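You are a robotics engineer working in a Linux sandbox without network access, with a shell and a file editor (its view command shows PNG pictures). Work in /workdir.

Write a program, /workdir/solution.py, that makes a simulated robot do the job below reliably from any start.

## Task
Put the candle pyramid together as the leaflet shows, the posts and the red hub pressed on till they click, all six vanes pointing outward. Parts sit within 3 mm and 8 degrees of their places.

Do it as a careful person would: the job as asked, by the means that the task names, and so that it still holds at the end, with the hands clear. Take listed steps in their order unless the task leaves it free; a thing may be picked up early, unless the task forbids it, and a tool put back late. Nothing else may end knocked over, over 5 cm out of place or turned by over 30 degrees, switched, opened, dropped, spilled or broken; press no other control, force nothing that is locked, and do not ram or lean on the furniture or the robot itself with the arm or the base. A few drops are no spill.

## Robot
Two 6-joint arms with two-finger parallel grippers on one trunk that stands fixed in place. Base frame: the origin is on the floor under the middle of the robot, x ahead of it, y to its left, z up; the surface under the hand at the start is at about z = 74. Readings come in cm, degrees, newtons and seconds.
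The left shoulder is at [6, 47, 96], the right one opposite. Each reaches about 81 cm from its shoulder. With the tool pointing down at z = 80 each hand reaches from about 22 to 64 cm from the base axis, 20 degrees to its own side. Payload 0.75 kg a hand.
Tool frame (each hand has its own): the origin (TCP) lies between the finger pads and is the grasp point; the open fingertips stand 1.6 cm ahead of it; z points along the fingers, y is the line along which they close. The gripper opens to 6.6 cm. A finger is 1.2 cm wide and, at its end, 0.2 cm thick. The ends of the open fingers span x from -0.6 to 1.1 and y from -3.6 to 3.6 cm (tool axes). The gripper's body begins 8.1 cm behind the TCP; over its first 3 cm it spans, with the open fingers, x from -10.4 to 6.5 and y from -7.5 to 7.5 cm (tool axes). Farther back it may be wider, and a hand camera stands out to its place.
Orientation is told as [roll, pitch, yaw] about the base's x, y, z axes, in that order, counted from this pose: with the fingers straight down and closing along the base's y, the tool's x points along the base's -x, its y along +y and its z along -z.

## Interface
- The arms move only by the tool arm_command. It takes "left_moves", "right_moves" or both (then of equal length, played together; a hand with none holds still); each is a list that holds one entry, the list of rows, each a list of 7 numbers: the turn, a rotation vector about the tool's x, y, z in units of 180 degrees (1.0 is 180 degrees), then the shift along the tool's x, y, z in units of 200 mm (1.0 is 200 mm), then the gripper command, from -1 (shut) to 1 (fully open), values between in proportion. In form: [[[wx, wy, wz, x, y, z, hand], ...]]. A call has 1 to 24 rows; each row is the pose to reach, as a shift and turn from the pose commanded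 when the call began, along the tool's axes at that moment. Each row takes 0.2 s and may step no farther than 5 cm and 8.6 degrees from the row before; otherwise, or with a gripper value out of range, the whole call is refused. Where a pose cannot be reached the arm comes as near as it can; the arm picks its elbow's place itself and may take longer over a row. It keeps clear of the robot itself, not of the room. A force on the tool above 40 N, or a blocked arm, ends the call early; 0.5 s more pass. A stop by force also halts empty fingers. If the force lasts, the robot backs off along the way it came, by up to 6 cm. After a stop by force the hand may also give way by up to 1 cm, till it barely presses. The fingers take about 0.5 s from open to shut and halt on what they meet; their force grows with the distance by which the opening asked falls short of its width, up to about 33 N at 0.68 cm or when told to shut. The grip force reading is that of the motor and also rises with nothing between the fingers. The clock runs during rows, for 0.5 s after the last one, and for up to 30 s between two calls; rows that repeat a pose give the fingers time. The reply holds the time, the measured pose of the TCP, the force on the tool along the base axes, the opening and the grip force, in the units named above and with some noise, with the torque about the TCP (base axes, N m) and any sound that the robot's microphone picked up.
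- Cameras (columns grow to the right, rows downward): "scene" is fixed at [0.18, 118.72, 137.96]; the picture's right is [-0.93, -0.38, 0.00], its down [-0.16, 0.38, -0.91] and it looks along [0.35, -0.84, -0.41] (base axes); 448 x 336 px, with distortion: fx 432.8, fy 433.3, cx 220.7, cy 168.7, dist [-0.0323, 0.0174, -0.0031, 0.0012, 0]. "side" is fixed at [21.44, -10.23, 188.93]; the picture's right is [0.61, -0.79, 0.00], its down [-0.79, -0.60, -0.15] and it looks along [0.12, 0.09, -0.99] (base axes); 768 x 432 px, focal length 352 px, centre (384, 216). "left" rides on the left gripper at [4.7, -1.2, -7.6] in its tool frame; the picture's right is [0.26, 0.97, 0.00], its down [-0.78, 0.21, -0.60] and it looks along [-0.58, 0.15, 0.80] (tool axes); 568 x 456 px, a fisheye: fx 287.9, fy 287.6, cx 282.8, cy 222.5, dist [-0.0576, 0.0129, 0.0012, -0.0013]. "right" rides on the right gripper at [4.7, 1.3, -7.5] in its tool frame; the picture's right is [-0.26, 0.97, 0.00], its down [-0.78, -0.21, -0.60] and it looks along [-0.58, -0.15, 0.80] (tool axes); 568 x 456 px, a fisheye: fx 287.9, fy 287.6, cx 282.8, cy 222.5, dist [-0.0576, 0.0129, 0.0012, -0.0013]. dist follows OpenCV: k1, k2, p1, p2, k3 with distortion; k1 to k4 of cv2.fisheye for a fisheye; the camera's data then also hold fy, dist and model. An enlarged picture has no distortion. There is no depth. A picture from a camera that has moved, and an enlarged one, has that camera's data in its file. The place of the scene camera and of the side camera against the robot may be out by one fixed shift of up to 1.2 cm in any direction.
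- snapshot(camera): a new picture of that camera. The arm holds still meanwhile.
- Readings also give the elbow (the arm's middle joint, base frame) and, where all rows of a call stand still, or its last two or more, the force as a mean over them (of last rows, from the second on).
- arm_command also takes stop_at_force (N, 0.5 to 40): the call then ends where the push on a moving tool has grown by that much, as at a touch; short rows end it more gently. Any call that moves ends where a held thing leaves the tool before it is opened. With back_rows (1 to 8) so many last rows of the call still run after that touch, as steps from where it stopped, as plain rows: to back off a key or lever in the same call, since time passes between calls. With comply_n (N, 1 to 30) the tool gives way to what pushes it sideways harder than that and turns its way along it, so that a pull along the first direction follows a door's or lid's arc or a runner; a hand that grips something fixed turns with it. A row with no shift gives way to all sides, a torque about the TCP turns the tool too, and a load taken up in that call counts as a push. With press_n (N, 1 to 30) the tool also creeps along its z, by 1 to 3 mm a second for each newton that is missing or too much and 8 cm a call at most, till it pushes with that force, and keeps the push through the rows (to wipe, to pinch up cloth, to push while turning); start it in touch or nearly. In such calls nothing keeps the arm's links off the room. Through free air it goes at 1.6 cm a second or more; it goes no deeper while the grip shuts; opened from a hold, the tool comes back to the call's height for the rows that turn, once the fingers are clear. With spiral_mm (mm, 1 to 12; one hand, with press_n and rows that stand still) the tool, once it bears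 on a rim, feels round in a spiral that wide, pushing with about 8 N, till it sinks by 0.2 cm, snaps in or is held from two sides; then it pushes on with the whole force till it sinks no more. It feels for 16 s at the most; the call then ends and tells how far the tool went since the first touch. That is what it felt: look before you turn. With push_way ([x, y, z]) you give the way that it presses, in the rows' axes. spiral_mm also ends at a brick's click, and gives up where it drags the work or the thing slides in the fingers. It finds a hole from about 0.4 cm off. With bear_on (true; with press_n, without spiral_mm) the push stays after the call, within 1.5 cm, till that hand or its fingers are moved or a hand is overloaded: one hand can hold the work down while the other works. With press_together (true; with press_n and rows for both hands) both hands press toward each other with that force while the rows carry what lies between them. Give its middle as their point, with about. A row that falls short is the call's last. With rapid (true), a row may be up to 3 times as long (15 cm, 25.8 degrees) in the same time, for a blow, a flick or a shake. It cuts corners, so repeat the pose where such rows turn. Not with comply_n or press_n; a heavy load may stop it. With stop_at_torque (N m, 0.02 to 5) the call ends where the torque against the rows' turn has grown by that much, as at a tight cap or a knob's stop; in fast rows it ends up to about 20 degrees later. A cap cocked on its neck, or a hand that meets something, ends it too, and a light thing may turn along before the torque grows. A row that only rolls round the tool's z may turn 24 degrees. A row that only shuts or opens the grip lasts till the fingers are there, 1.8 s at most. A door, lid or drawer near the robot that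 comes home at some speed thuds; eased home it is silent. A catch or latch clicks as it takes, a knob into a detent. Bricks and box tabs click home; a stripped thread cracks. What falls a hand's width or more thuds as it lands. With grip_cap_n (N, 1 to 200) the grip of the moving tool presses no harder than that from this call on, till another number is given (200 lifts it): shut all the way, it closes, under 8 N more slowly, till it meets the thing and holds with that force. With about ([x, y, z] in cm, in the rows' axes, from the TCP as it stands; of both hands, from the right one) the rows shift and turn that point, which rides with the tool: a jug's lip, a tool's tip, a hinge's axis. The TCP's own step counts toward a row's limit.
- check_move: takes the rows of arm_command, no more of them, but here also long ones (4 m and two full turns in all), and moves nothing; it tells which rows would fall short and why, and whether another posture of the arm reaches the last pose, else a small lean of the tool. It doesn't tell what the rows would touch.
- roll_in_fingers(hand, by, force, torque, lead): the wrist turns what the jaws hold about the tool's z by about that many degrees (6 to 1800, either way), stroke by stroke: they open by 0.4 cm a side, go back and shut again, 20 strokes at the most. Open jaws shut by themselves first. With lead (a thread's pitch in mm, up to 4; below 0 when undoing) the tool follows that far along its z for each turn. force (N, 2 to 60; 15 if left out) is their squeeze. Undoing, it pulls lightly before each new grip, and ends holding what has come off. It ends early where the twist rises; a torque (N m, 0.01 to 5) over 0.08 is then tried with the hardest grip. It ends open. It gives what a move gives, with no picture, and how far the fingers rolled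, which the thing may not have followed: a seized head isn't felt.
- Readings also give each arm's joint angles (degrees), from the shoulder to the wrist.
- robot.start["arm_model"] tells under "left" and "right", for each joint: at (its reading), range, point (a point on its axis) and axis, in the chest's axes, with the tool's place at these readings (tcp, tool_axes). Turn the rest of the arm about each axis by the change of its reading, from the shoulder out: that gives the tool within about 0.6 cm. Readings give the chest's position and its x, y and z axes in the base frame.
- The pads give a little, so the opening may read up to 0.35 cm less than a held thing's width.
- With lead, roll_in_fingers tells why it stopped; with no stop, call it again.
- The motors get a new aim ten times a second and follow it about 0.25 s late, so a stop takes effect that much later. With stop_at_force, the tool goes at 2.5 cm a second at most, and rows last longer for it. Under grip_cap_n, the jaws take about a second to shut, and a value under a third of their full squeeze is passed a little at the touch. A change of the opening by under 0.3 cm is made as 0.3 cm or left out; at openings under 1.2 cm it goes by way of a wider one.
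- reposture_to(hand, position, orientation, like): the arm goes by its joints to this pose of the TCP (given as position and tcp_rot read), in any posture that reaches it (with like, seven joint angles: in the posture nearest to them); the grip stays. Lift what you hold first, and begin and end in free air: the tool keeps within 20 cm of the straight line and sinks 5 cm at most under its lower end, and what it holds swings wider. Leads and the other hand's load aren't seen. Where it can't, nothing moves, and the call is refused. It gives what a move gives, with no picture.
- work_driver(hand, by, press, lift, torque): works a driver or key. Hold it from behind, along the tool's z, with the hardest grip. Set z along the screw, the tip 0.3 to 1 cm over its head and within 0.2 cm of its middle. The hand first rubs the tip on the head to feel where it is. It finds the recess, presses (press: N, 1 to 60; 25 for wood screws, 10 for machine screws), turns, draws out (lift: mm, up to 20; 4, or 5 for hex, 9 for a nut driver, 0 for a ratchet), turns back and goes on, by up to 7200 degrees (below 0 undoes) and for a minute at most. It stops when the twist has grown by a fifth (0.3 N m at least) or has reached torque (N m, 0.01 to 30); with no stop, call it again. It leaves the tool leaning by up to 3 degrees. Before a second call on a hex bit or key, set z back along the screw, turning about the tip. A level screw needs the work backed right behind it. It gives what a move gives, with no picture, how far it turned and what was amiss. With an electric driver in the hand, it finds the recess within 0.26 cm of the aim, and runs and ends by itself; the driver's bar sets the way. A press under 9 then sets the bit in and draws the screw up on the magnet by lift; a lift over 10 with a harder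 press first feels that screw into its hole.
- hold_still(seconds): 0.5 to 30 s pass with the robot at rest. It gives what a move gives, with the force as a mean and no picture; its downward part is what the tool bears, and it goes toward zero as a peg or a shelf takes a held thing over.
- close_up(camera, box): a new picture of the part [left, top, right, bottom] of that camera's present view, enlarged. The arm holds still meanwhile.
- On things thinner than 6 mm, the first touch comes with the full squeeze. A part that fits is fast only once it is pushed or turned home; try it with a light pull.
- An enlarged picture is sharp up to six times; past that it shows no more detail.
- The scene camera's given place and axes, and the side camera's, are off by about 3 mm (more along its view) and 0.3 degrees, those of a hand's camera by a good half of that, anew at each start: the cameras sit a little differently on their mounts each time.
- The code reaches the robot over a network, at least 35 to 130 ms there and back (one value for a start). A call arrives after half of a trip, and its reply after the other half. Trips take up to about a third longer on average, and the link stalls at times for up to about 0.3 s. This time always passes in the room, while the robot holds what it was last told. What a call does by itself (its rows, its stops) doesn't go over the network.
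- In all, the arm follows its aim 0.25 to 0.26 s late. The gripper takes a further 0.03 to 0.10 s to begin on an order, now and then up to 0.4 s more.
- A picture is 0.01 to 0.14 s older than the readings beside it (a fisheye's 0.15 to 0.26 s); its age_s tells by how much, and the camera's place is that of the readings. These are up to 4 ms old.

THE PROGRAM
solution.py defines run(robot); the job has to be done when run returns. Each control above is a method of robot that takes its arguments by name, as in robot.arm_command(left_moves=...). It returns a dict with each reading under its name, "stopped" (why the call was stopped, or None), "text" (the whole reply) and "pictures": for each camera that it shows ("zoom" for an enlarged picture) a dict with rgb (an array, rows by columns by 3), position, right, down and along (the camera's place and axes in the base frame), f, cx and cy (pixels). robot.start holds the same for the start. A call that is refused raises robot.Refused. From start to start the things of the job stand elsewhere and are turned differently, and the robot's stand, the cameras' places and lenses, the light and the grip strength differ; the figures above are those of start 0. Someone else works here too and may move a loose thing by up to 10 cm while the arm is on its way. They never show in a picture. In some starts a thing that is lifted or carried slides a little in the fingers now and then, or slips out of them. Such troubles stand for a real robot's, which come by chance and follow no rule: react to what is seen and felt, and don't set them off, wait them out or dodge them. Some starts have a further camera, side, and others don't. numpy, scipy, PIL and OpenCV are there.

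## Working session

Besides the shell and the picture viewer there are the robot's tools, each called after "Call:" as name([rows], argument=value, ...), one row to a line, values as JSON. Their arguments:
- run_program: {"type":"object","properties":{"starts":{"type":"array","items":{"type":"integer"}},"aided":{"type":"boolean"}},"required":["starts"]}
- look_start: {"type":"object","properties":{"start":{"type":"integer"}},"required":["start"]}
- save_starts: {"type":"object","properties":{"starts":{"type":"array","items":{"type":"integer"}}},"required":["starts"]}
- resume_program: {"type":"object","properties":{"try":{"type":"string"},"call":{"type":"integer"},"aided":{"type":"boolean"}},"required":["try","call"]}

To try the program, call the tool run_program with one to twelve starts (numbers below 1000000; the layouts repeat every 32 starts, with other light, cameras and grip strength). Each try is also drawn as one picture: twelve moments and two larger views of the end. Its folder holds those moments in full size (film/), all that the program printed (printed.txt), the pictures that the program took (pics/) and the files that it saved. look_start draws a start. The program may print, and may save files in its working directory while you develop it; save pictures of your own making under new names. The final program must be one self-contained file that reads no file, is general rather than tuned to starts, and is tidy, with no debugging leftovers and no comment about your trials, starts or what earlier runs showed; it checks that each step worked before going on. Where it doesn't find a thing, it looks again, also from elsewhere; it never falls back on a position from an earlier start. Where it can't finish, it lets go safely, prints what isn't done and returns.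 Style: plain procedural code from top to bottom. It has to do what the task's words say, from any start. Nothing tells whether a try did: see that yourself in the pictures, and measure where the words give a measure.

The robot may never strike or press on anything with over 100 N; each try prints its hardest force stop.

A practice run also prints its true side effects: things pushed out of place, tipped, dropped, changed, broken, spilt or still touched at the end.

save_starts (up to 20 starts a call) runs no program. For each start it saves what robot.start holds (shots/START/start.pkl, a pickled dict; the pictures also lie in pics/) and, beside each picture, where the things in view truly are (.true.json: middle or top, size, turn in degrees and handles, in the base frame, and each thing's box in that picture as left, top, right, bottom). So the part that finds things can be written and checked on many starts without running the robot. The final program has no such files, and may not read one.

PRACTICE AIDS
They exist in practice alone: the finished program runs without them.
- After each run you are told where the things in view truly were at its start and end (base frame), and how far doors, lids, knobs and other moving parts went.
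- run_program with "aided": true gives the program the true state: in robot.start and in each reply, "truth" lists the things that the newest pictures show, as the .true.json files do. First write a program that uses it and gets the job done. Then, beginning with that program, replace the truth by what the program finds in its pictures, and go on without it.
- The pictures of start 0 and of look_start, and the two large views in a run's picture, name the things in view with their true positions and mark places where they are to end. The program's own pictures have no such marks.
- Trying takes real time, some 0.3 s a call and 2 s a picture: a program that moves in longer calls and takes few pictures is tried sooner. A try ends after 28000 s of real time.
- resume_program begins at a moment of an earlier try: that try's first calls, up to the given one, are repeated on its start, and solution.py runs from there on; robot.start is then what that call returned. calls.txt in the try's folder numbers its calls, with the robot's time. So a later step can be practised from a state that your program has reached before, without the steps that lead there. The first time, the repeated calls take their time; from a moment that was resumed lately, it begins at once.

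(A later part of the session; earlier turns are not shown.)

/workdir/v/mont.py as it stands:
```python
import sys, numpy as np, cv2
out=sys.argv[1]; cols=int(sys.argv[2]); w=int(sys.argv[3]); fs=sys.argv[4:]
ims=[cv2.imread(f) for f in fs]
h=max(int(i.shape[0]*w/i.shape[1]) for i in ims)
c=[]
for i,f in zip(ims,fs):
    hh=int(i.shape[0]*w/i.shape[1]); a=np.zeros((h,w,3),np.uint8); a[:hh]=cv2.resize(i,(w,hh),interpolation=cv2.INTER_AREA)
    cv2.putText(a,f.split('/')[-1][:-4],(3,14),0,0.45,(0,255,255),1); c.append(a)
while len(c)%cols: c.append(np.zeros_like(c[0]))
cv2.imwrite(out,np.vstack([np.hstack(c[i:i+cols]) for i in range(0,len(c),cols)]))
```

```bash
cd /workdir; tail -45 runs/042_start66/log.txt | cut -c1-170; echo; grep -n "drag" -B3 -A12 runs/042_start85/log.txt | cut -c1-170 | head -60; echo;  grep -n "next_way\|pick \|drag\|place \|thud\|set_down\|hand_over\|STOP" runs/042_start73/log.txt | cut -c1-170 | tail -48 | head -24
```

```text
[522 894s]   settle [  4.  -4. -26.] [-2. -2. -3.] -> [13.  3. -5.] [-2. -1.  3.]
[523 896s]     shut 200 0.07 33.4
[525 900s] hand_over vane True open [2.48, 0.07] clicks 4 (36s)
[526 900s]   d117 fit vane r 0.83 n139 turn [ 2.  -0.3 -0.4] shift [ 0.09 -0.13 -0.02] 0.1s
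[526 900s] next_way == vane cost 7.0 pass by 0 w1.2 (0s)
[534 916s]   d118 fit vane l 0.81 n168 turn [0.1 0.2 0.7] shift [0.11 0.3  0.45] 0.1s
[536 918s]   d119 fit vane l 0.67 n322 turn [-0.3  0.2 -0.4] shift [ 0.02 -0.07 -0.01] 0.1s
[537 920s]   settle [ 8. -5.  1.] [-3.  2.  3.] -> [ 8. -5.  1.] [-3.  2.  3.]
[538 922s]     shut 200 1.09 32.7
[540 926s] hand_over vane True open [1.09, 1.67] clicks 4 (28s)
[541 926s]   d120 fit vane l 0.67 n60 turn [-0.8 -1.  -0.1] shift [-0.04 -0.03 -0.01] 0.0s
[541 926s] next_way == vane cost 4.3 place by 0 tilt 59 (0s)
[549 943s]   d122 seat vane 2 0.85/299 [-37. -43. 328.] [-1.6  3.6 -1.1]
[552 944s]   d124 seat vane 2 0.86/275 [ 26.   9. 208.] [-0.4  0.1 -0.1]
[562 955s]   d125 amiss vane 0.88/178 0.75/120 [14. 12.] h 95 lean 1.7
[565 957s]   d127 seat vane 2 0.85/285 [  0.   1. 260.] [-0.  -0.1 -0.1]
[575 968s]   d128 amiss vane 0.89/177 0.77/116 [19. 20.] h 89 lean 1.5
[578 970s]   d130 seat vane 2 0.87/272 [  3.  -1. 218.] [ 0.3 -0.1 -0. ]
[588 981s]   d131 amiss vane 0.87/172 0.77/117 [15. 12.] h 86 lean 0.7
[591 983s]   d133 seat vane 2 0.86/297 [  2. -10. 300.] [-0.6  0.1  0.5]
[600 993s]   d134 amiss vane 0.88/179 0.77/119 [18. 17.] h 93 lean 1.4
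[603 995s]   d136 seat vane 2 0.90/273 [  7.  -2. 216.] [-0.1 -0.   0. ]
[612 1004s]   d137 amiss vane 0.87/207 0.72/123 [15. 31.] h 131 lean 1.7
[614 1008s] place vane False open [1.09, 6.6] clicks 4 (130s)
[615 1008s]   d138 fit vane l 0.69 n53 turn [ 0.2 -1.3  0. ] shift [-0.08  0.07  0.  ] 0.0s
[615 1008s] next_way == vane cost 5.4 place by 0 tilt 59 (0s)
[622 1022s]   d140 seat vane 2 0.82/320 [ -8.  -2. 346.] [-0.4  1.9  0.2]
[625 1023s]   d142 seat vane 2 0.86/237 [-19.   6. 159.] [ 0.3  0.6 -0.7]
[632 1031s]   d143 amiss vane 0.81/182 0.79/131 [18.  4.] h 93 lean 3.0
[635 1033s]   d145 seat vane 2 0.85/283 [ -2.  -5. 226.] [0.  0.  0.4]
[642 1040s]   d146 amiss vane 0.82/178 0.77/131 [16.  3.] h 93 lean 2.2
[645 1043s]   d148 seat vane 2 0.85/282 [-17.  -3. 222.] [0.3 0.4 0.1]
[651 1049s]   d149 amiss vane 0.82/184 0.79/135 [ 2. -6.] h 94 lean 3.2
[654 1050s]   d151 seat vane 2 0.85/285 [-16.  -4. 229.] [-0.2  0.2  0.1]
[661 1058s]   d152 amiss vane 0.81/181 0.78/135 [-2. -8.] h 94 lean 3.3
[664 1060s]   d154 seat vane 2 0.86/278 [-15.  -5. 213.] [-0.   0.3  0.1]
[670 1066s]   d155 amiss vane 0.81/181 0.77/138 [ 5. -7.] h 91 lean 2.1
[672 1070s] place vane False open [1.09, 6.6] clicks 4 (136s)
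[673 1070s]   d156 fit vane l 0.69 n52 turn [-0.  -1.2  0.7] shift [-0.07  0.05  0.01] 0.0s
[673 1070s] next_way == vane cost 12.2 pass by 0 w0.2 (0s)
[680 1084s]   d157 fit vane r 0.82 n195 turn [ 1.2 -2.3  0.9] shift [ 0.03 -0.17 -0.18] 0.1s
[682 1086s]   d158 fit vane r 0.81 n398 turn [-0.1 -0.2  0. ] shift [0.01 0.04 0.02] 0.1s
[683 1088s]   settle [-1.  6. -2.] [-3. -4.  3.] -> [-1.  6. -2.] [-3. -4.  3.]
[684 1090s]     shut 200 0.07 32.2
[686 1094s] hand_over vane True open [2.48, 0.07] clicks 4 (41s)

311-[705 1212s]   d161 amiss vane 0.59/273 0.85/157 [16.  4.] h 3 lean 2.1
312-[705 1212s] sits_well vane True (10s)
313-[705 1212s] place vane True open [2.48, 6.58] clicks 4 (86s)
314:[705 1212s] next_way == vane cost 11.9 drag by 0 right [-3.5  -6.06  0.  ] (0s)
315-[709 1227s]   d162 fit vane r 0.83 n177 turn [-0.1 -1.8 -0.1] shift [ 0.01 -0.08  0.05] 0.0s
316-[711 1229s]   d163 fit vane r 0.79 n284 turn [ 0.1 -0.1 -0.1] shift [-0.01 -0.01  0.01] 0.1s
317-[713 1232s]   settle [-5. 14. -1.] [-8. -5.  4.] -> [-2. -2. -6.] [-8. -4.  3.]
318:[716 1241s] drag vane False open [2.48, 0.0] clicks 4 (38s)
319-[725 1262s]   d164 fit base r 0.71 n876 turn [-0.4 -0.1  0.3] shift [0.14 0.01 0.03] 0.2s
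320-[725 1262s]   d165 fit tree r 0.66 n131 turn [ 0.4 -0.2 -0. ] shift [-0.87 -0.44  0.05] 0.0s
321-[725 1262s]   d166 fit post r 0.72 n285 turn [-0.3  0.1 -0. ] shift [0.05 0.13 0.12] 0.1s
322-[725 1262s]   d167 fit crown r 0.78 n396 turn [-0.8 -0.3 -0. ] shift [-0.13  0.01  0.05] 0.1s
323-[725 1262s]   d168 fit vane r 0.03 n654 turn [ 0.5  0.1 -0.1] shift [ 0.04 -0.06  0.07] 0.1s
324-[725 1262s]   d169 fit vane r 0.82 n389 turn [ 2.3  0.9 -0.6] shift [-0.15 -0.08  0.06] 0.1s
325-[725 1262s]   d170 fit vane r 0.74 n332 turn [-0.8  1.9 -0.6] shift [-0.03 -0.07  0.05] 0.1s
326-[725 1262s] take_stock True views 4  (1s)
327-[725 1262s] look_for_lost parts 25 (44s)
328:[725 1262s] next_way == vane cost 13.6 drag by 0 right [-3.5  -6.06  0.  ] (0s)
329-[728 1275s]   d171 fit vane r 0.84 n164 turn [-0.8 -1.4 -0. ] shift [-0.03 -0.08 -0.08] 0.0s
330-[730 1277s]   d172 fit vane r 0.80 n190 turn [ 0.6 -0.   0.6] shift [-0.06 -0.01  0.05] 0.0s
331-[732 1280s]   settle [-14.   3. -15.] [-8. -5.  2.] -> [-4.  2. -7.] [ 0.  0. -0.]
332:[735 1289s] drag vane False open [2.48, 0.0] clicks 4 (37s)
333-[743 1305s]   d173 fit base r 0.68 n1161 turn [-0.3 -0.1 -0.1] shift [ 0.01 -0.03 -0.  ] 0.3s
334-[743 1305s]   d174 fit turntable r 0.75 n788 turn [ -0.2  -0.6 -16.1] shift [-0.02  0.02 -0.07] 1.6s
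335-[743 1305s]   d175 fit tree r 0.75 n240 turn [ 0.4 -0.4  0. ] shift [-0.05  0.02 -0.06] 0.1s
336-[743 1305s]   d176 fit tree r 0.75 n189 turn [-0.2 -0.8 -0. ] shift [-0.02  0.06 -0.07] 0.1s
337-[743 1305s]   d177 fit post r 0.73 n313 turn [-0.4 -0.1  0. ] shift [-0.02  0.02  0.09] 0.1s
338-[743 1305s]   d178 fit post r 0.73 n279 turn [0.2 0.1 0. ] shift [0.06 0.04 0.19] 0.1s
339-[743 1305s]   d179 fit crown r 0.73 n459 turn [-1.1 -0.3 -3.9] shift [-0.13  0.11  0.06] 0.1s
340-[743 1305s]   d180 fit vane r 0.10 n735 turn [ 0.   0.6 -2.3] shift [ 0.36 -0.45  0.04] 0.1s
341-[743 1305s] take_stock True views 4  (2s)
342-[743 1305s] look_for_lost parts 25 (42s)
343:[743 1305s] next_way == vane cost 14.9 drag by 0 right [-3.5  -6.06  0.  ] (2s)
344-[746 1322s]   d181 fit vane r 0.79 n157 turn [-0.4 -0.9 -0.2] shift [-0.06 -0.09 -0.04] 0.1s
345-[748 1324s]   d182 fit vane r 0.76 n165 turn [-0.3 -0.4 -0.1] shift [-0.02 -0.01 -0.03] 0.0s
346-[749 1326s]   settle [ 2.  5. -8.] [-9. -5.  4.] -> [ 2.  5. -8.] [-9. -5.  4.]
347:[752 1335s] drag vane False open [2.48, 0.0] clicks 4 (50s)
348-[760 1351s]   d183 fit base r 0.71 n1207 turn [-0.4 -0.4 -0.2] shift [ 0.06  0.05 -0.04] 0.3s
349-[760 1351s]   d184 fit turntable r 0.71 n831 turn [ 0.5  0.  -0.3] shift [-0.03 -0.05 -0.04] 1.6s
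350-[760 1351s]   d185 fit tree r 0.66 n211 turn [ 1.6  0.  -0. ] shift [ 0.01 -0.   -0.05] 0.1s
351-[760 1351s]   d186 fit tree r 0.71 n115 turn [ 1.5 -0.5 -0. ] shift [ 0.04 -0.06 -0.07] 0.0s
352-[760 1351s]   d187 fit vane r 0.14 n660 turn [-0.7 -1.8  3.7] shift [-0.26  0.32 -0.04] 0.1s
353-[760 1351s]   d188 fit vane r 0.75 n249 turn [ 0.5  0.4 -1. ] shift [-0.14  0.   -0.04] 0.0s
354-[760 1351s] take_stock True views 4  (2s)
355-[760 1351s] look_for_lost parts 25 (50s)
356:[760 1351s] next_way == vane cost 18.3 drag by 0 right [-2.   -3.46  0.  ] (0s)
357-[762 1359s]   d189 fit vane r 0.49 n146 turn [-0.3  0.  -0.3] shift [-0.18 -0.13  0.1 ] 0.0s
358-[764 1361s]   d190 fit vane r 0.48 n151 turn [-2.2  2.1  3. ] shift [ 0.12 -0.21 -0.08] 0.0s
359:[765 1363s] drag vane False open [2.48, 0.0] clicks 4 (21s)
360:[765 1363s] next_way == vane cost 17.3 drag by 0 right [-3.5  -6.06  0.  ] (1s)
361-[767 1365s]   d191 fit vane r 0.45 n134 turn [-0.8  0.2 -0.6] shift [ 0.03 -0.04 -0.01] 0.0s
362-[769 1368s]   d192 fit vane r 0.43 n196 turn [ 1.3 -0.1  2.2] shift [-0.05  0.16 -0.  ] 0.0s
363-[772 1372s]   settle [ 11. -15. -15.] [-10.  -4.   4.] -> [ -2.  -1. -14.] [-8. -4.  2.]
364:[775 1381s] drag vane False open [2.48, 0.0] clicks 4 (29s)
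365-[783 1395s]   d193 fit base r 0.68 n1235 turn [-0.3 -0.1  0.1] shift [ 0.02  0.   -0.03] 0.5s
366-[783 1395s]   d194 fit turntable r 0.69 n915 turn [   0.6   -0.1 -120.2] shift [-0.04 -0.03 -0.03] 2.6s
367-[783 1395s]   d195 fit tree r 0.74 n158 turn [ 0.1 -0.2 -0. ] shift [-0.05 -0.07 -0.03] 0.1s
368-[783 1395s]   d196 fit tree r 0.67 n221 turn [ 0.7 -0.8  0. ] shift [-0.02  0.02 -0.03] 0.1s
369-[783 1395s]   d197 fit post r 0.65 n336 turn [-0.9  0.2  0. ] shift [ 0.04  0.12 -0.01] 0.1s
370-[783 1395s]   d198 fit post r 0.70 n297 turn [-0.1 -0.   0. ] shift [ 0.02 -0.01  0.17] 0.1s

311:[663 1066s] next_way == vane cost 11.6 pick by -30 right tilt 43 w1.5/0.2 at [ 68. -40.] (4s)
317:[673 1087s] next_way == vane cost 9.5 pick by 0 right tilt 43 w1.5/0.2 at [ 68. -40.] (3s)
322:[681 1104s] pick vane True open [4.9, 0.09] clicks 4 (22s)
324:[682 1104s] next_way == vane cost 5.1 pass by 0 w1.2 (0s)
329:[695 1132s] hand_over vane True open [1.07, 1.68] clicks 4 (41s)
331:[696 1132s] next_way == vane cost 0.9 place by 0 tilt 29 (0s)
340:[737 1180s] place vane True open [2.49, 6.61] clicks 4 (122s)
341:[737 1180s] next_way == vane cost 11.9 drag by 0 right [-4.95 -4.95  0.  ] (2s)
345:[745 1198s] drag vane False open [2.49, 0.0] clicks 4 (25s)
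349:[754 1217s] next_way == vane cost 13.8 drag by 0 right [-1.81 -6.76  0.  ] (2s)
353:[762 1234s] drag vane False open [2.49, 0.0] clicks 4 (24s)
357:[773 1253s] next_way == vane cost 14.3 drag by 0 right [-3.5  -6.06  0.  ] (2s)
361:[786 1275s] drag vane False open [2.49, 0.0] clicks 4 (40s)
365:[794 1289s] next_way == vane cost 15.4 drag by 0 right [-3.5  -6.06  0.  ] (2s)
369:[802 1306s] drag vane False open [2.49, 0.0] clicks 4 (25s)
374:[810 1319s] next_way == vane cost 14.9 pick by 0 right tilt 43 w1.1/1.1 at [ 75. -28.] (3s)
379:[820 1341s] pick vane True open [2.49, 1.1] clicks 4 (30s)
381:[821 1341s] next_way == vane cost 9.8 pass by 0 w0.2 (2s)
386:[836 1376s] hand_over vane True open [0.09, 2.49] clicks 4 (62s)
388:[837 1376s] next_way == vane cost 6.5 pass by -30 w1.2 (0s)
395:[849 1396s] next_way == vane cost 5.4 pass by 0 w1.2 (1s)
400:[862 1424s] hand_over vane True open [1.68, 1.22] clicks 4 (46s)
402:[863 1424s] next_way == vane cost 8.0 pass by 0 w0.2 (0s)
405:[865 1434s] hand_over vane False open [1.68, 1.22] clicks 4 (17s)
```

```bash
cd /workdir; sed -n 44,52p runs/042_start92/log.txt | cut -c1-170; sed -n 103,114p runs/042_start92/calls.txt | cut -c1-200; sed -n 80,90p runs/042_start68/log.txt | cut -c1-170;  sed -n 208,217p runs/042_start68/calls.txt | cut -c1-200; ls runs/042_start92/d00* runs/042_start92/d01*; grep -h "shut 10\|pick tree" runs/04*/log.txt | grep -B1 "pick tree" | grep -v "^--" | paste - - | awk '{print $5,$6,$11}' | sort -n | tr '\n' ';'
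```

```text
[101 185s] next_way == tree cost 0.5 pick by 0 left tilt 45 w2.3/2.3 at [40. 39.] (0s)
[107 193s]   d11 fit tree l 0.72 n119 turn [ 0.9 -0.5  0. ] shift [-0.02  0.02 -0.04] 0.0s
[109 195s]   d12 fit tree l 0.71 n240 turn [ 0.1 -0.5  0. ] shift [-0.03  0.02  0.02] 0.0s
[110 197s]   settle [-5. -7.  5.] [-4.  1.  4.] -> [-5. -7.  5.] [-4.  1.  4.]
[111 201s]     arm_command STOP=None ['heard: thud, thud, thud, thud']
[111 201s]     shut 10 0.0 18.7
[113 205s] pick tree False open [1.71, 6.61] clicks 0 (25s)
[126 231s]   d13 fit tree l 0.01 n442 turn [0.1 0.2 0. ] shift [ 0.07 -0.01  0.03] 0.1s
[126 231s]   d14 fit tree l 0.63 n113 turn [-1.9 -0.4 -0. ] shift [ 0.02 -0.   -0.02] 0.0s
103 189.8 s reposture_to
104 190.8 s reposture_to
105 191.7 s reposture_to
106 193.4 s arm_command
107 193.5 s close_up
108 195.3 s arm_command
109 195.3 s close_up
110 197.2 s arm_command
111 201.2 s arm_command
112 202.7 s arm_command
113 205.3 s arm_command
114 209.5 s arm_command
[205 345s] next_way == tree cost 2.4 pick by 0 left tilt 45 w1.7/1.7 at [25.  5.] (5s)
[208 357s]   d40 fit tree l 0.74 n119 turn [-0.4 -0.4  0. ] shift [ 0.08 -0.1   0.04] 0.0s
[210 359s]   d41 fit tree l 0.71 n238 turn [ 0.1 -0.4 -0. ] shift [-0.   -0.02 -0.02] 0.1s
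[212 362s]   settle [18.  3.  5.] [ 2. -3.  0.] -> [-1. -0. -9.] [-7.  6.  2.]
[213 365s]     shut 10 1.96 8.3
[214 367s]     arm_command STOP=stopped in row 7 (left hand): the held thing left the tool; the commanded pose is now the measured one ['heard: thud, thud']
[214 367s] follow: stopped in row 7 (left hand): the held thing left the tool; the commanded pose is now the measured one [ 0.01  0.31 -0.15  0.35  0.   -0.08]
[214 367s] pick tree True open [0.0, 6.59] clicks 0 (27s)
[215 367s]   d42 fit tree l 0.07 n69 turn [ 0.2 -0.3 -0. ] shift [-0.41  0.27  0.47] 0.1s
[227 389s]   d43 fit base l 0.79 n1353 turn [0.1 0.2 0.2] shift [-0.15 -0.15 -0.04] 0.4s
[227 389s]   d44 fit turntable l 0.80 n833 turn [-0.   0.1  0. ] shift [0.03 0.07 0.03] 1.1s
208 357.1 s close_up
209 358.9 s arm_command
210 359.0 s close_up
211 360.9 s arm_command
212 362.1 s arm_command
213 365.1 s arm_command
214 367.4 s arm_command
215 367.5 s close_up
216 370.1 s arm_command
217 371.2 s reposture_to
runs/042_start92/d001_turntable.jpg
runs/042_start92/d002_turntable.jpg
runs/042_start92/d003_turntable.jpg
runs/042_start92/d004_seat.jpg
runs/042_start92/d005_seat.jpg
runs/042_start92/d006_seat.jpg
runs/042_start92/d007_seat.jpg
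runs/042_start92/d008_amiss.jpg
runs/042_start92/d009_amiss.jpg
runs/042_start92/d010_amiss.jpg
runs/042_start92/d011_tree.jpg
runs/042_start92/d012_tree.jpg
runs/042_start92/d013_tree.jpg
runs/042_start92/d014_tree.jpg
runs/042_start92/d015_post.jpg
runs/042_start92/d016_post.jpg
runs/042_start92/d017_post.jpg
runs/042_start92/d018_crown.jpg
runs/042_start92/d019_base.jpg
0.0 0.0 False;0.0 16.0 False;0.0 18.7 False;False open (10s);False open (10s);False open (10s);False open (10s);False open (10s);False open (10s);False open (11s);False open (11s);False open (12s);False open (9s);1.32 8.1 False;1.39 8.7 False;1.6 8.3 True;1.76 9.1 True;1.84 9.9 True;1.86 8.1 True;1.87 9.0 True;1.9 9.1 True;1.94 8.1 True;1.94 8.7 True;1.94 8.9 True;1.95 8.5 True;1.96 8.3 True;1.96 8.8 True;1.96 9.2 True;1.97 9.6 True;1.98 8.4 True;2.01 8.8 True;2.03 9.7 True;2.04 9.6 True;2.06 9.1 True;2.08 8.6 True;2.08 9.0 True;2.09 9.7 True;2.1 7.9 True;2.12 8.5 True;2.12 9.6 True;2.13 8.6 True;2.13 9.7 True;2.16 8.6 True;2.17 8.4 True;2.18 8.1 True;2.19 8.3 True;2.19 8.5 True;2.2 8.0 True;2.2 9.3 True;2.2 9.6 True;2.2 9.9 True;2.21 7.5 True;2.21 8.3 True;2.21 8.8 True;2.21 8.9 True;2.21 9.4 True;2.21 9.5 False;2.21 9.6 True;2.22 7.9 True;2.22 8.0 True;2.22 8.3 True;2.22 8.5 True;2.23 8.6 True;2.23 8.8 True;2.23 9.1 True;2.24 10.3 True;2.24 8.0 True;2.24 8.5 True;2.24 8.5 True;2.24 9.0 True;2.24 9.4 True;2.26 7.9 True;2.27 7.9 True;2.27 8.0 True;2.27 8.3 True;2.27 8.5 True;2.27 8.8 True;2.27 9.0 True;2.28 8.5 True;2.28 8.9 True;2.29 7.9 True;2.29 8.2 True;2.31 8.2 True;2.31 8.7 True;2.32 8.3 True;2.32 8.7 True;2.36 8.2 True;2.38 8.7 True;2.39 8.8 True;2.41 9.4 True;2.42 9.4 True;
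```

```bash
cd /workdir; cat > v/t28.py <<'E'
import glob,re,sys
kind=sys.argv[1]; rows=[]
for f in sorted(glob.glob('/workdir/runs/*/log.txt')):
    run=f.split('/')[-2]
    if int(run[:3])<int(sys.argv[2]): continue
    L=open(f).read().split('\n'); 
    for i,l in enumerate(L):
        m=re.search(r'next_way == %s cost (\S+) pick by 0 (\w+) tilt (\d+) w(\S+)'%kind,l)
        if not m: continue
        j=i+1; sh=None; st=''; ev=[]; res=''
        while j<len(L):
            x=L[j]
            if 'settle' in x and sh is None: st=x.split('->')[1].split(']')[0]+']'
            if 'shut' in x and sh is None: sh=x.split('shut')[1].split()
            if 'thud' in x or 'left the tool' in x: ev.append(('shut' if sh is None else 'lift' if not res else 'carry')+('/thud' if 'thud' in x else ''))
            if re.search(r'\] pick %s'%kind,x): res=x.split()[4]
            if re.search(r'\] (place|hand_over) ',x) or res=='False' or 'look_for_lost' in x or 'take_stock' in x: end=' '.join(x.split()[2:5]); break
            j+=1
        if sh: rows.append((m[4],int(m[3]),run,sh,st,res,ev,end))
for r in sorted(rows):
    if len(sys.argv)<4 or r[6] or r[5]!='True' or 'True' not in r[7]: print(*r)
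import collections
print(len(rows),sorted(collections.Counter((r[0],r[1]//10*10,r[3][0]) for r in rows).items()))
E
python3 v/t28.py tree 30 bad
```

```text
1.7/1.7 34 039_start24 ['10', '2.2', '9.5']  [ 1.  3. -2.] False [] pick tree False
1.7/1.7 34 040_start56 ['10', '0.0', '16.0']  [ -5.  -2. -13.] False ['shut'] pick tree False
1.7/1.7 34 042_start64 ['10', '2.21', '9.5']  [1. 6. 8.] False [] pick tree False
1.7/1.7 34 042_start73 ['10', '0.0', '0.0']  [ -7.   3. -12.] False ['shut'] pick tree False
1.7/1.7 45 042_start68 ['10', '1.96', '8.3']  [-1. -0. -9.] True ['lift/thud', 'lift'] take_stock False views
1.7/1.7 55 040_start30 ['10', '1.9', '9.1']  [-0. -6.  2.] True ['lift', 'lift'] take_stock True views
1.7/1.7 55 040_start41 ['10', '2.06', '9.1']  [5. 4. 3.] True ['carry/thud', 'carry'] place tree False
1.7/1.7 55 042_start73 ['10', '2.03', '9.7']  [-6.  2. -3.] True ['lift', 'lift'] take_stock True views
1.7/1.7 65 042_start90 ['10', '1.96', '9.2']  [ 1. -9.  3.] True ['carry/thud', 'carry'] place tree False
2.3/2.3 45 042_start92 ['10', '0.0', '18.7']  [-5. -7.  5.] False ['shut/thud'] pick tree False
2.3/2.3 54 039_start19 ['10', '2.23', '7.7']  [ -1.   1. -11.] True ['lift', 'lift'] take_stock True views
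2.3/2.3 55 039_start22 ['10', '0.0', '11.1']  [ 6.  2. 11.] False [] pick tree False
2.3/2.3 55 040_start58 ['10', '2.23', '8.6']  [ -1.   1. -14.] True [] place tree False
2.3/2.3 74 039_start25 ['10', '2.21', '8.7']  [3. 2. 2.] True [] place tree False
119 [(('0.8/1.7', 60, '10'), 1), (('1.2/1.7', 40, '10'), 1), (('1.7/1.7', 30, '10'), 7), (('1.7/1.7', 40, '10'), 6), (('1.7/1.7', 50, '10'), 5), (('1.7/1.7', 60, '10'), 4), (('1.7/1.7', 70, '10'), 1), (('2.3/2.3', 20, '10'), 3), (('2.3/2.3', 30, '10'), 9), (('2.3/2.3', 40, '10'), 39), (('2.3/2.3', 50, '10'), 12), (('2.3/2.3', 60, '10'), 27), (('2.3/2.3', 70, '10'), 1), (('2.8/2.3', 20, '10'), 1), (('2.8/2.3', 30, '10'), 1), (('3.2/2.3', 40, '10'), 1)]
```

```bash
cd /workdir; python3 v/mont.py v/a.png 3 500 runs/042_start66/d12[345]_*.jpg runs/042_start66/d14[123]_*.jpg; sed -n '/vane cost/,$p' runs/042_start66/log.txt | head -32 | cut -c1-150
```

```text
[392 652s] next_way == vane cost 8.1 pick by 0 right tilt 46 w0.2/0.2 at [ 30. -18.] (14s)
[395 673s]   d91 fit vane r 0.86 n193 turn [-0.  -0.1 -0.2] shift [ 0.09 -0.01  0.02] 0.0s
[397 675s]   d92 fit vane r 0.85 n398 turn [ 0.2 -0.  -0.2] shift [ 0.04 -0.01  0.04] 0.0s
[398 677s]   settle [-3. -4. -3.] [-4. -2.  2.] -> [-3. -4. -3.] [-4. -2.  2.]
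[399 679s]     shut 200 0.07 32.9
[400 681s] pick vane True open [6.6, 0.07] clicks 4 (34s)
[401 681s]   d93 fit vane r 0.85 n38 turn [-1.   0.6  0. ] shift [ 0.01 -0.01 -0.04] 0.0s
[401 681s] next_way == vane cost 7.2 pass by 0 w1.2 (0s)
[407 699s]   d94 fit vane l 0.83 n176 turn [ 1.  -1.   0.2] shift [ 0.07 -0.19  0.26] 0.1s
[409 701s]   d95 fit vane l 0.80 n333 turn [ 0.1 -0.1 -0.1] shift [-0.01 -0.01 -0.06] 0.1s
[410 703s]   settle [-4. -4.  2.] [ 2. -1.  3.] -> [-4. -4.  2.] [ 2. -1.  3.]
[411 704s]     shut 200 1.09 32.9
[413 709s] hand_over vane True open [1.09, 1.67] clicks 4 (46s)
[414 709s]   d96 fit vane l 0.82 n56 turn [ 1.2 -0.4  0.6] shift [-0.02 -0.16  0.01] 0.0s
[414 709s] next_way == vane cost 10.1 pass by 0 w0.2 (1s)
[424 733s]   d97 fit vane r 0.83 n199 turn [ 0.  -0.9  0.3] shift [-0.01 -0.21  0.07] 0.1s
[426 735s]   d98 fit vane r 0.84 n400 turn [-0.1 -0.  -0. ] shift [ 0.  0. -0.] 0.1s
[430 741s]   settle [ -5. -10. -17.] [-4. -3.  3.] -> [-1. -5. -2.] [0. 0. 2.]
[431 742s]     shut 200 0.07 33.0
[433 747s] hand_over vane True open [2.48, 0.07] clicks 4 (61s)
[434 747s]   d99 fit vane r 0.84 n145 turn [ 0.6  0.3 -0.4] shift [ 0.05 -0.05 -0.06] 0.1s
[434 747s] next_way == vane cost 7.0 pass by 0 w1.2 (0s)
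[442 763s]   d100 fit vane l 0.82 n170 turn [0.4 0.3 0.6] shift [0.24 0.39 0.41] 0.1s
[444 765s]   d101 fit vane l 0.76 n322 turn [-0.1 -0.4  0.2] shift [-0.   -0.07  0.02] 0.1s
[448 770s]   settle [-13. -10.  19.] [-3.  2.  3.] -> [ 2. 10. -4.] [ 2. -0. -4.]
[449 772s]     shut 200 1.09 32.9
[451 776s] hand_over vane True open [1.09, 1.67] clicks 4 (44s)
[452 776s]   d102 fit vane l 0.75 n54 turn [-0.4 -0.7 -0.5] shift [-0.24 -0.07  0.14] 0.0s
[452 776s] next_way == vane cost 10.1 pass by 0 w0.2 (0s)
[460 794s]   d103 fit vane r 0.82 n193 turn [0.9 0.5 0.7] shift [ 0.04 -0.23 -0.18] 0.1s
[462 796s]   d104 fit vane r 0.84 n389 turn [-0.1 -0.1 -0. ] shift [0.01 0.02 0.01] 0.1s
[463 798s]   settle [ 9.  4. -2.] [-4. -3.  3.] -> [ 9.  4. -2.] [-4. -3.  3.]
```

View /workdir/v/a.png

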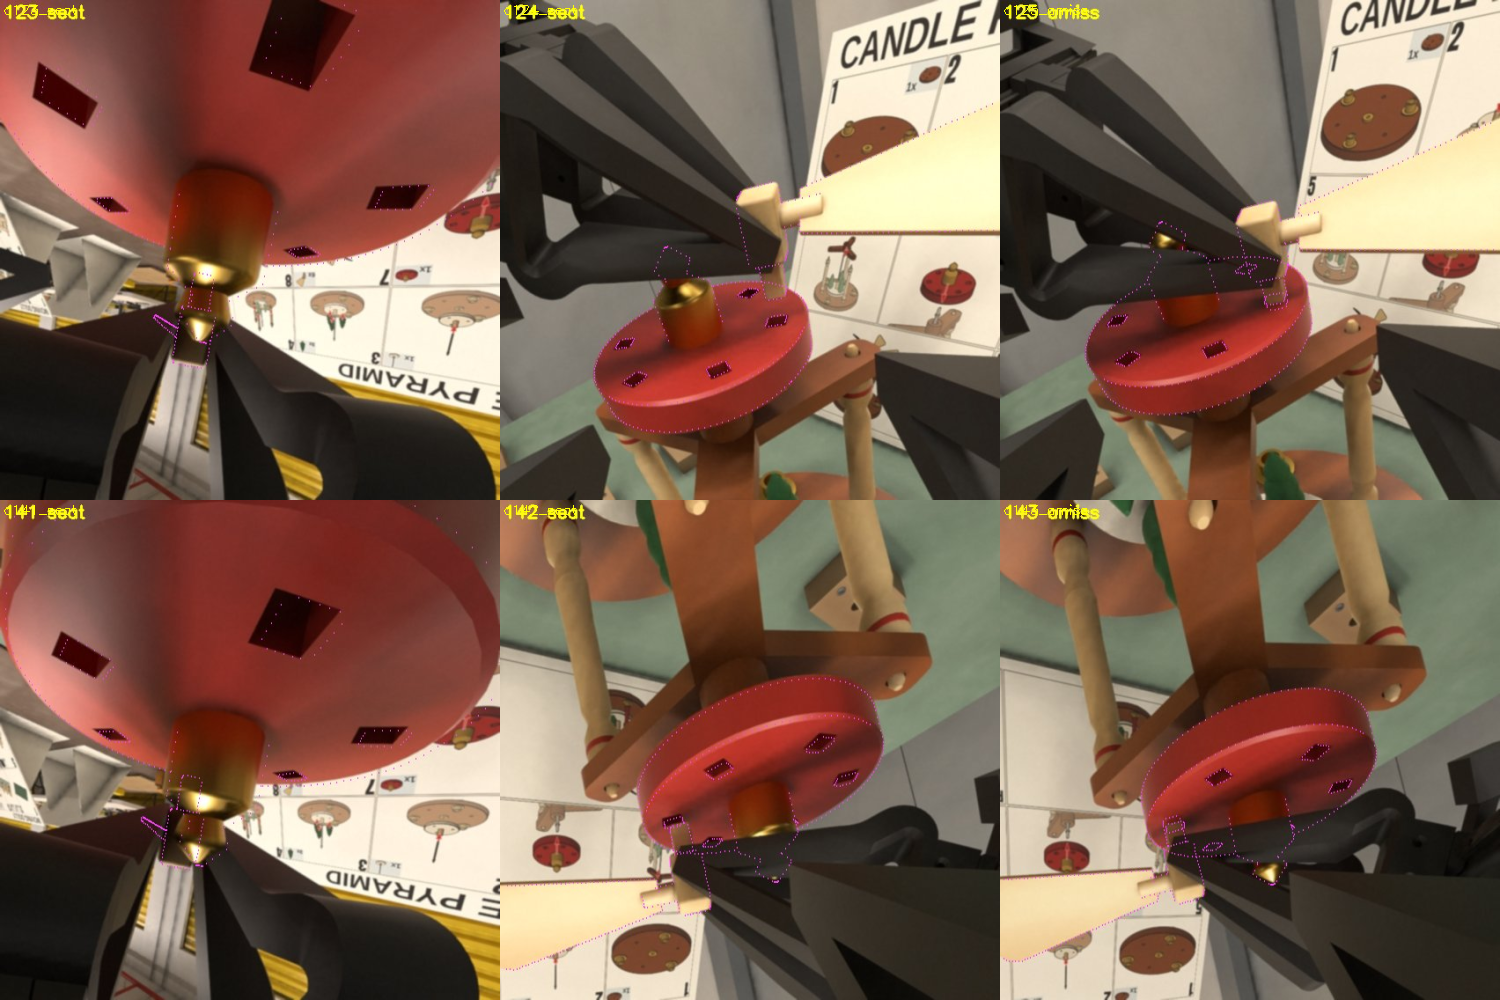

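```bash
cd /workdir; cp solution.py /tmp/sol_dev.py; cat > solution.py <<'E'
import numpy as np, cv2
def run(robot):
    n=[0]
    def pic():
        r=robot.close_up(camera='left',box=[184,130,384,330]); n[0]+=1
        cv2.imwrite('p%d.png'%n[0],r['pictures']['zoom']['rgb'][:,:,::-1])
    pic()
    r=robot.arm_command(left_moves=[[[0,0,0,0,0,0,-1]]*5],grip_cap_n=10); print(r['text'][:900]); pic()
E
```

```text
(no output)
```

Call:
resume_program(try="042_start92", call=110)

```text
start 92: the program ran to its end; ended at 200 s after 3 calls; force stops 0; side effects: pyramid tree0 is still touched; picture: runs/043_start92/film.png
truly, at the start (base frame, cm): pyramid base middle [53.6, -2.3, 75.9], turned 7.0 degrees; turntable middle [65.0, 18.2, 84.2], turned -90.0 degrees; fir tree middle [39.8, 38.6, 77.4], turned -75.0 degrees; candle middle [43.5, -31.3, 77.7], turned -90.0 degrees; fir tree middle [38.2, 12.9, 77.4], turned 179.0 degrees; candle middle [43.5, -36.8, 77.7], turned -90.0 degrees; fir tree middle [52.9, 24.7, 77.4], turned -78.0 degrees; candle middle [43.5, -42.3, 77.7], turned -90.0 degrees; three-armed crown middle [65.7, 33.5, 75.3], turned 83.0 degrees; vane middle [54.7, -32.6, 75.3], turned 27.0 degrees; vane middle [61.0, -22.0, 75.5], turned 74.0 degrees; vane middle [69.0, -23.2, 76.3], turned -90.0 degrees; vane middle [65.0, -45.7, 75.1], turned -132.0 degrees; vane middle [78.1, -31.2, 75.1], turned -54.0 degrees; vane middle [65.3, -34.2, 75.5], turned -138.0 degrees; post middle [46.0, 36.7, 82.4], turned -90.0 degrees
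truly, at the end (base frame, cm): pyramid base middle [53.6, -2.3, 75.9], turned 7.0 degrees; turntable middle [53.6, -2.3, 85.2], turned -83.0 degrees; fir tree middle [39.7, 39.0, 77.4], turned -75.0 degrees; candle middle [43.5, -31.3, 77.7], turned -90.0 degrees; fir tree middle [38.2, 12.9, 77.4], turned 179.0 degrees; candle middle [43.5, -36.8, 77.7], turned -90.0 degrees; fir tree middle [52.9, 24.7, 77.4], turned -78.0 degrees; candle middle [43.5, -42.3, 77.7], turned -90.0 degrees; three-armed crown middle [65.7, 33.5, 75.3], turned 83.0 degrees; vane middle [54.7, -32.6, 75.3], turned 27.0 degrees; vane middle [61.0, -22.0, 75.5], turned 74.0 degrees; vane middle [69.0, -23.2, 76.3], turned -90.0 degrees; vane middle [65.0, -45.7, 75.1], turned -132.0 degrees; vane middle [78.1, -31.2, 75.1], turned -54.0 degrees; vane middle [65.3, -34.2, 75.5], turned -138.0 degrees; post middle [46.0, 36.7, 82.4], turned -90.0 degrees
time_s: 200.2
left_position: [39.79, 37.64, 77.88]
left_tcp_rot: [0.9, -47.1, -15.5]
left_force: [-2.4, 0.3, 1.3]
left_mean force: [-1.85, 0.65, 3.01]
left_ft_torque: [0.08, -0.08, -0.03]
left_opening: 2.1
left_grasp_force: 9.0
left_joint angles: [16.3, 22.9, 0.0, 150.8, 2.3, -40.8, -1.2]
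left_elbow: [22.49, 42.2, 121.3]
right_position: [53.79, -11.8, 84.6]
right_tcp_rot: [-3.5, -50.1, 91.1]
right_force: [-1.1, -0.1, 1.5]
right_mean force: [-1.3, -0.62, 0.92]
right_ft_torque: [-0.01, 0.06, -0.02]
right_opening: 6.61
right_grasp_force: 0.0
right_joint angles: [23.0, 44.7, 0.0, 76.9, 61.9, 51.1, -104.7]
right_elbow: [29.29, -37.1, 113.11]
left joints allow a turn about the tool's z of: [170.0, -170.0]
chest position: [0.01, -0.01, 95.99]
chest axes: [[1.0, 0.0, 0.0001], [0.0, 1.0, 0.0], [-0.0001, 0.0, 1.0]]
```

```bash
cd /workdir; python3 v/mont.py v/a.png 3 500 runs/042_start92/d012_*.jpg runs/043_start92/p1.png runs/043_start92/p2.png; ls runs/042_start92/film | head -20
```

```text
00_0s.png
01_23s.png
02_51s.png
03_100s.png
04_164s.png
05_210s.png
06_263s.png
07_331s.png
08_409s.png
09_568s.png
10_705s.png
11_868s.png
```

View /workdir/v/a.png

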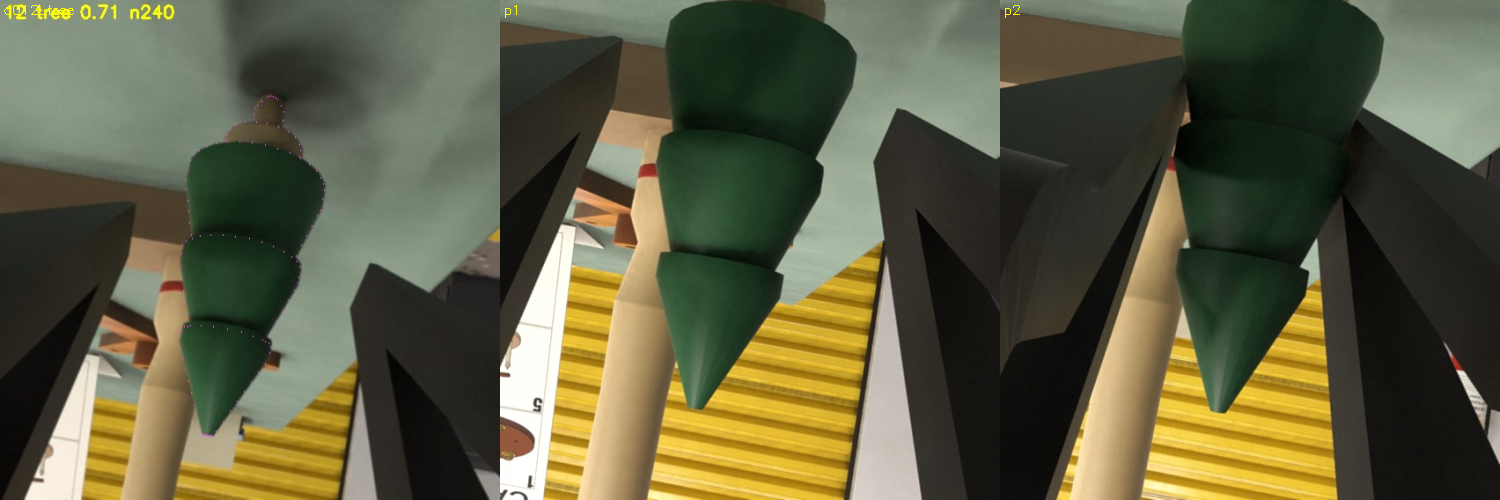

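```bash
cd /workdir; cat > solution.py <<'E'
def run(robot):
    r=robot.hold_still(seconds=0.5); print(r['left_opening'],r['left_position'])
E
```

```text
(no output)
```

Call:
resume_program(try="042_start92", call=111)

```text
start 92: the program ran to its end; ended at 202 s after 1 calls; force stops 0; side effects: pyramid tree0 on the floor; picture: runs/044_start92/film.png
truly, at the start (base frame, cm): pyramid base middle [53.6, -2.3, 75.9], turned 7.0 degrees; turntable middle [65.0, 18.2, 84.2], turned -90.0 degrees; fir tree middle [39.8, 38.6, 77.4], turned -75.0 degrees; candle middle [43.5, -31.3, 77.7], turned -90.0 degrees; fir tree middle [38.2, 12.9, 77.4], turned 179.0 degrees; candle middle [43.5, -36.8, 77.7], turned -90.0 degrees; fir tree middle [52.9, 24.7, 77.4], turned -78.0 degrees; candle middle [43.5, -42.3, 77.7], turned -90.0 degrees; three-armed crown middle [65.7, 33.5, 75.3], turned 83.0 degrees; vane middle [54.7, -32.6, 75.3], turned 27.0 degrees; vane middle [61.0, -22.0, 75.5], turned 74.0 degrees; vane middle [69.0, -23.2, 76.3], turned -90.0 degrees; vane middle [65.0, -45.7, 75.1], turned -132.0 degrees; vane middle [78.1, -31.2, 75.1], turned -54.0 degrees; vane middle [65.3, -34.2, 75.5], turned -138.0 degrees; post middle [46.0, 36.7, 82.4], turned -90.0 degrees
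truly, at the end (base frame, cm): pyramid base middle [53.6, -2.3, 75.9], turned 7.0 degrees; turntable middle [53.6, -2.3, 85.2], turned -83.0 degrees; fir tree middle [-84.6, 11.1, 1.2], turned 88.0 degrees; candle middle [43.5, -31.3, 77.7], turned -90.0 degrees; fir tree middle [38.2, 12.9, 77.4], turned 179.0 degrees; candle middle [43.5, -36.8, 77.7], turned -90.0 degrees; fir tree middle [52.9, 24.7, 77.4], turned -78.0 degrees; candle middle [43.5, -42.3, 77.7], turned -90.0 degrees; three-armed crown middle [65.7, 33.5, 75.3], turned 83.0 degrees; vane middle [54.7, -32.6, 75.3], turned 27.0 degrees; vane middle [61.0, -22.0, 75.5], turned 74.0 degrees; vane middle [69.0, -23.2, 76.3], turned -90.0 degrees; vane middle [65.0, -45.7, 75.1], turned -132.0 degrees; vane middle [78.1, -31.2, 75.1], turned -54.0 degrees; vane middle [65.3, -34.2, 75.5], turned -138.0 degrees; post middle [46.0, 36.7, 82.4], turned -90.0 degrees
0.0 [39.65, 37.66, 77.77]
```

```bash
cd /workdir; cat > v/exp9.py <<'E'
import numpy as np
CAP=10
def run(robot):
    rng=np.random.default_rng(1); robot.hold_still(seconds=0.5); out=[]; last=np.zeros(3)
    for k in range(40):
        r=robot.arm_command(left_moves=[[[0,0,0,0,0,0,-1]]*5],grip_cap_n=CAP); out.append((r['left_opening'],round(r['time_s']),np.round(r['left_position'],1).tolist()))
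        if r['left_opening']<1: break
        robot.arm_command(left_moves=[[[0,0,0,0,0,0,g] for g in (-0.3,-0.25,-0.2,-0.1,0,0.15,0.3,0.3)]])
        new=np.array([rng.uniform(-.4,.4),0.45*(-1)**k,rng.uniform(-.4,.4)]); d=(new-last)/20; last=new
        robot.arm_command(left_moves=[[[0,0,0,*d.tolist(),0.3]]*3])
    print([o[0] for o in out]); print(out[:8])
E
cp v/exp9.py solution.py
```

```text
(no output)
```

Call:
resume_program(try="042_start92", call=110)

```text
start 92: the program ran to its end; ended at 215 s after 8 calls; force stops 0; side effects: pyramid tree0 on the floor; picture: runs/045_start92/film.png
truly, at the start (base frame, cm): pyramid base middle [53.6, -2.3, 75.9], turned 7.0 degrees; turntable middle [65.0, 18.2, 84.2], turned -90.0 degrees; fir tree middle [39.8, 38.6, 77.4], turned -75.0 degrees; candle middle [43.5, -31.3, 77.7], turned -90.0 degrees; fir tree middle [38.2, 12.9, 77.4], turned 179.0 degrees; candle middle [43.5, -36.8, 77.7], turned -90.0 degrees; fir tree middle [52.9, 24.7, 77.4], turned -78.0 degrees; candle middle [43.5, -42.3, 77.7], turned -90.0 degrees; three-armed crown middle [65.7, 33.5, 75.3], turned 83.0 degrees; vane middle [54.7, -32.6, 75.3], turned 27.0 degrees; vane middle [61.0, -22.0, 75.5], turned 74.0 degrees; vane middle [69.0, -23.2, 76.3], turned -90.0 degrees; vane middle [65.0, -45.7, 75.1], turned -132.0 degrees; vane middle [78.1, -31.2, 75.1], turned -54.0 degrees; vane middle [65.3, -34.2, 75.5], turned -138.0 degrees; post middle [46.0, 36.7, 82.4], turned -90.0 degrees
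truly, at the end (base frame, cm): pyramid base middle [53.6, -2.3, 75.9], turned 7.0 degrees; turntable middle [53.6, -2.3, 85.2], turned -83.0 degrees; fir tree middle [-3.0, 61.6, 1.2], turned 48.0 degrees; candle middle [43.5, -31.3, 77.7], turned -90.0 degrees; fir tree middle [38.2, 12.9, 77.4], turned 179.0 degrees; candle middle [43.5, -36.8, 77.7], turned -90.0 degrees; fir tree middle [52.9, 24.7, 77.4], turned -78.0 degrees; candle middle [43.5, -42.3, 77.7], turned -90.0 degrees; three-armed crown middle [65.7, 33.5, 75.3], turned 83.0 degrees; vane middle [54.7, -32.6, 75.3], turned 27.0 degrees; vane middle [61.0, -22.0, 75.5], turned 74.0 degrees; vane middle [69.0, -23.2, 76.3], turned -90.0 degrees; vane middle [65.0, -45.7, 75.1], turned -132.0 degrees; vane middle [78.1, -31.2, 75.1], turned -54.0 degrees; vane middle [65.3, -34.2, 75.5], turned -138.0 degrees; post middle [46.0, 36.7, 82.4], turned -90.0 degrees
[2.31, 2.1, 0.0]
[(2.31, 201, [39.7, 37.8, 77.8]), (2.1, 208, [40.0, 37.8, 77.7]), (0.0, 215, [39.8, 37.2, 77.5])]
```

```bash
cd /workdir; sed 's/CAP=10/CAP=5/' v/exp9.py > solution.py
```

```text
(no output)
```

Call:
resume_program(try="042_start92", call=110)

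```text
start 92: the program ran to its end; ended at 202 s after 2 calls; force stops 0; side effects: pyramid tree0 on the floor; picture: runs/046_start92/film.png
truly, at the start (base frame, cm): pyramid base middle [53.6, -2.3, 75.9], turned 7.0 degrees; turntable middle [65.0, 18.2, 84.2], turned -90.0 degrees; fir tree middle [39.8, 38.6, 77.4], turned -75.0 degrees; candle middle [43.5, -31.3, 77.7], turned -90.0 degrees; fir tree middle [38.2, 12.9, 77.4], turned 179.0 degrees; candle middle [43.5, -36.8, 77.7], turned -90.0 degrees; fir tree middle [52.9, 24.7, 77.4], turned -78.0 degrees; candle middle [43.5, -42.3, 77.7], turned -90.0 degrees; three-armed crown middle [65.7, 33.5, 75.3], turned 83.0 degrees; vane middle [54.7, -32.6, 75.3], turned 27.0 degrees; vane middle [61.0, -22.0, 75.5], turned 74.0 degrees; vane middle [69.0, -23.2, 76.3], turned -90.0 degrees; vane middle [65.0, -45.7, 75.1], turned -132.0 degrees; vane middle [78.1, -31.2, 75.1], turned -54.0 degrees; vane middle [65.3, -34.2, 75.5], turned -138.0 degrees; post middle [46.0, 36.7, 82.4], turned -90.0 degrees
truly, at the end (base frame, cm): pyramid base middle [53.6, -2.3, 75.9], turned 7.0 degrees; turntable middle [53.6, -2.3, 85.2], turned -83.0 degrees; fir tree middle [13.4, 43.6, 6.1], turned -88.0 degrees; candle middle [43.5, -31.3, 77.7], turned -90.0 degrees; fir tree middle [38.2, 12.9, 77.4], turned 179.0 degrees; candle middle [43.5, -36.8, 77.7], turned -90.0 degrees; fir tree middle [52.9, 24.7, 77.4], turned -78.0 degrees; candle middle [43.5, -42.3, 77.7], turned -90.0 degrees; three-armed crown middle [65.7, 33.5, 75.3], turned 83.0 degrees; vane middle [54.7, -32.6, 75.3], turned 27.0 degrees; vane middle [61.0, -22.0, 75.5], turned 74.0 degrees; vane middle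 [69.0, -23.2, 76.3], turned -90.0 degrees; vane middle [65.0, -45.7, 75.1], turned -132.0 degrees; vane middle [78.1, -31.2, 75.1], turned -54.0 degrees; vane middle [65.3, -34.2, 75.5], turned -138.0 degrees; post middle [46.0, 36.7, 82.4], turned -90.0 degrees
[0.0]
[(0.0, 202, [39.7, 37.6, 77.8])]
```

```bash
cd /workdir; sed -n 100,109p runs/042_start92/log.txt | cut -c1-130; sed -n 229,237p runs/042_start92/calls.txt; cat > solution.py <<'E'
import numpy as np, cv2
from scipy.spatial.transform import Rotation
def run(robot):
    r=robot.hold_still(seconds=0.5); P0=np.array(r['left_position']); R=Rotation.from_euler('xyz',r['left_tcp_rot'],degrees=True).as_matrix()@np.diag([-1,1,-1.]); print(r['left_opening'],R.round(2)[2])
    last=np.zeros(3); out=[]
    for i,x in enumerate((0,-0.5,-1.0,0.5)):
        for z in np.arange(-1.5,2.1,0.35)[::1-2*(i%2)]:
            robot.arm_command(left_moves=[[[0,0,0,0,0,0,0.2]]*2])
            want=np.array([x,0,z])
            for _ in range(3):
                r=robot.arm_command(left_moves=[[[0,0,0,*np.clip((want-last)/20,-.2,.2).tolist(),0.2]]*2]); last=(np.array(r['left_position'])-P0)@R
                if np.abs(last-want).max()<0.2: break
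            r=robot.arm_command(left_moves=[[[0,0,0,0,0,0,-1]]*5],grip_cap_n=10); last=(np.array(r['left_position'])-P0)@R
            out.append('%.1f %.1f %.1f:%.2f'%(*last,r['left_opening']))
        print(' | '.join(out)); out=[]
E
```

```text
[215 395s] pick tree True open [2.27, 6.61] clicks 0 (25s)
[216 395s]   d55 fit tree l 0.59 n114 turn [ 1.7  1.8 -0. ] shift [ 0.03  0.06 -0.04] 0.0s
[216 395s] next_way == tree cost 0.2 place by 0 tilt 67 (0s)
[220 402s]   d57 seat tree 2 0.75/388 [ 12.  13. 341.] [-0.3 -0.9  0. ]
[223 404s]   d59 seat tree 2 0.74/384 [ -8. -11. 198.] [-0.2 -0.3  0. ]
[229 410s]   d60 amiss tree 0.73/349 0.70/80 [-6.  6.] h 41 lean 1.2
[233 414s]   d61 amiss tree 0.73/347 0.67/78 [2. 7.] h 8 lean 2.5
[236 418s]   d62 amiss tree 0.74/453 0.78/101 [ 3. 14.] h 0 lean 1.0
[236 418s] sits_well tree True (2s)
[236 418s] place tree True open [3.64, 6.61] clicks 0 (45s)
229 410.5 s close_up
230 411.8 s arm_command
231 412.9 s arm_command
232 414.1 s arm_command
233 414.1 s close_up
234 415.8 s arm_command
235 418.5 s arm_command
236 418.6 s close_up
237 422.0 s arm_command
```

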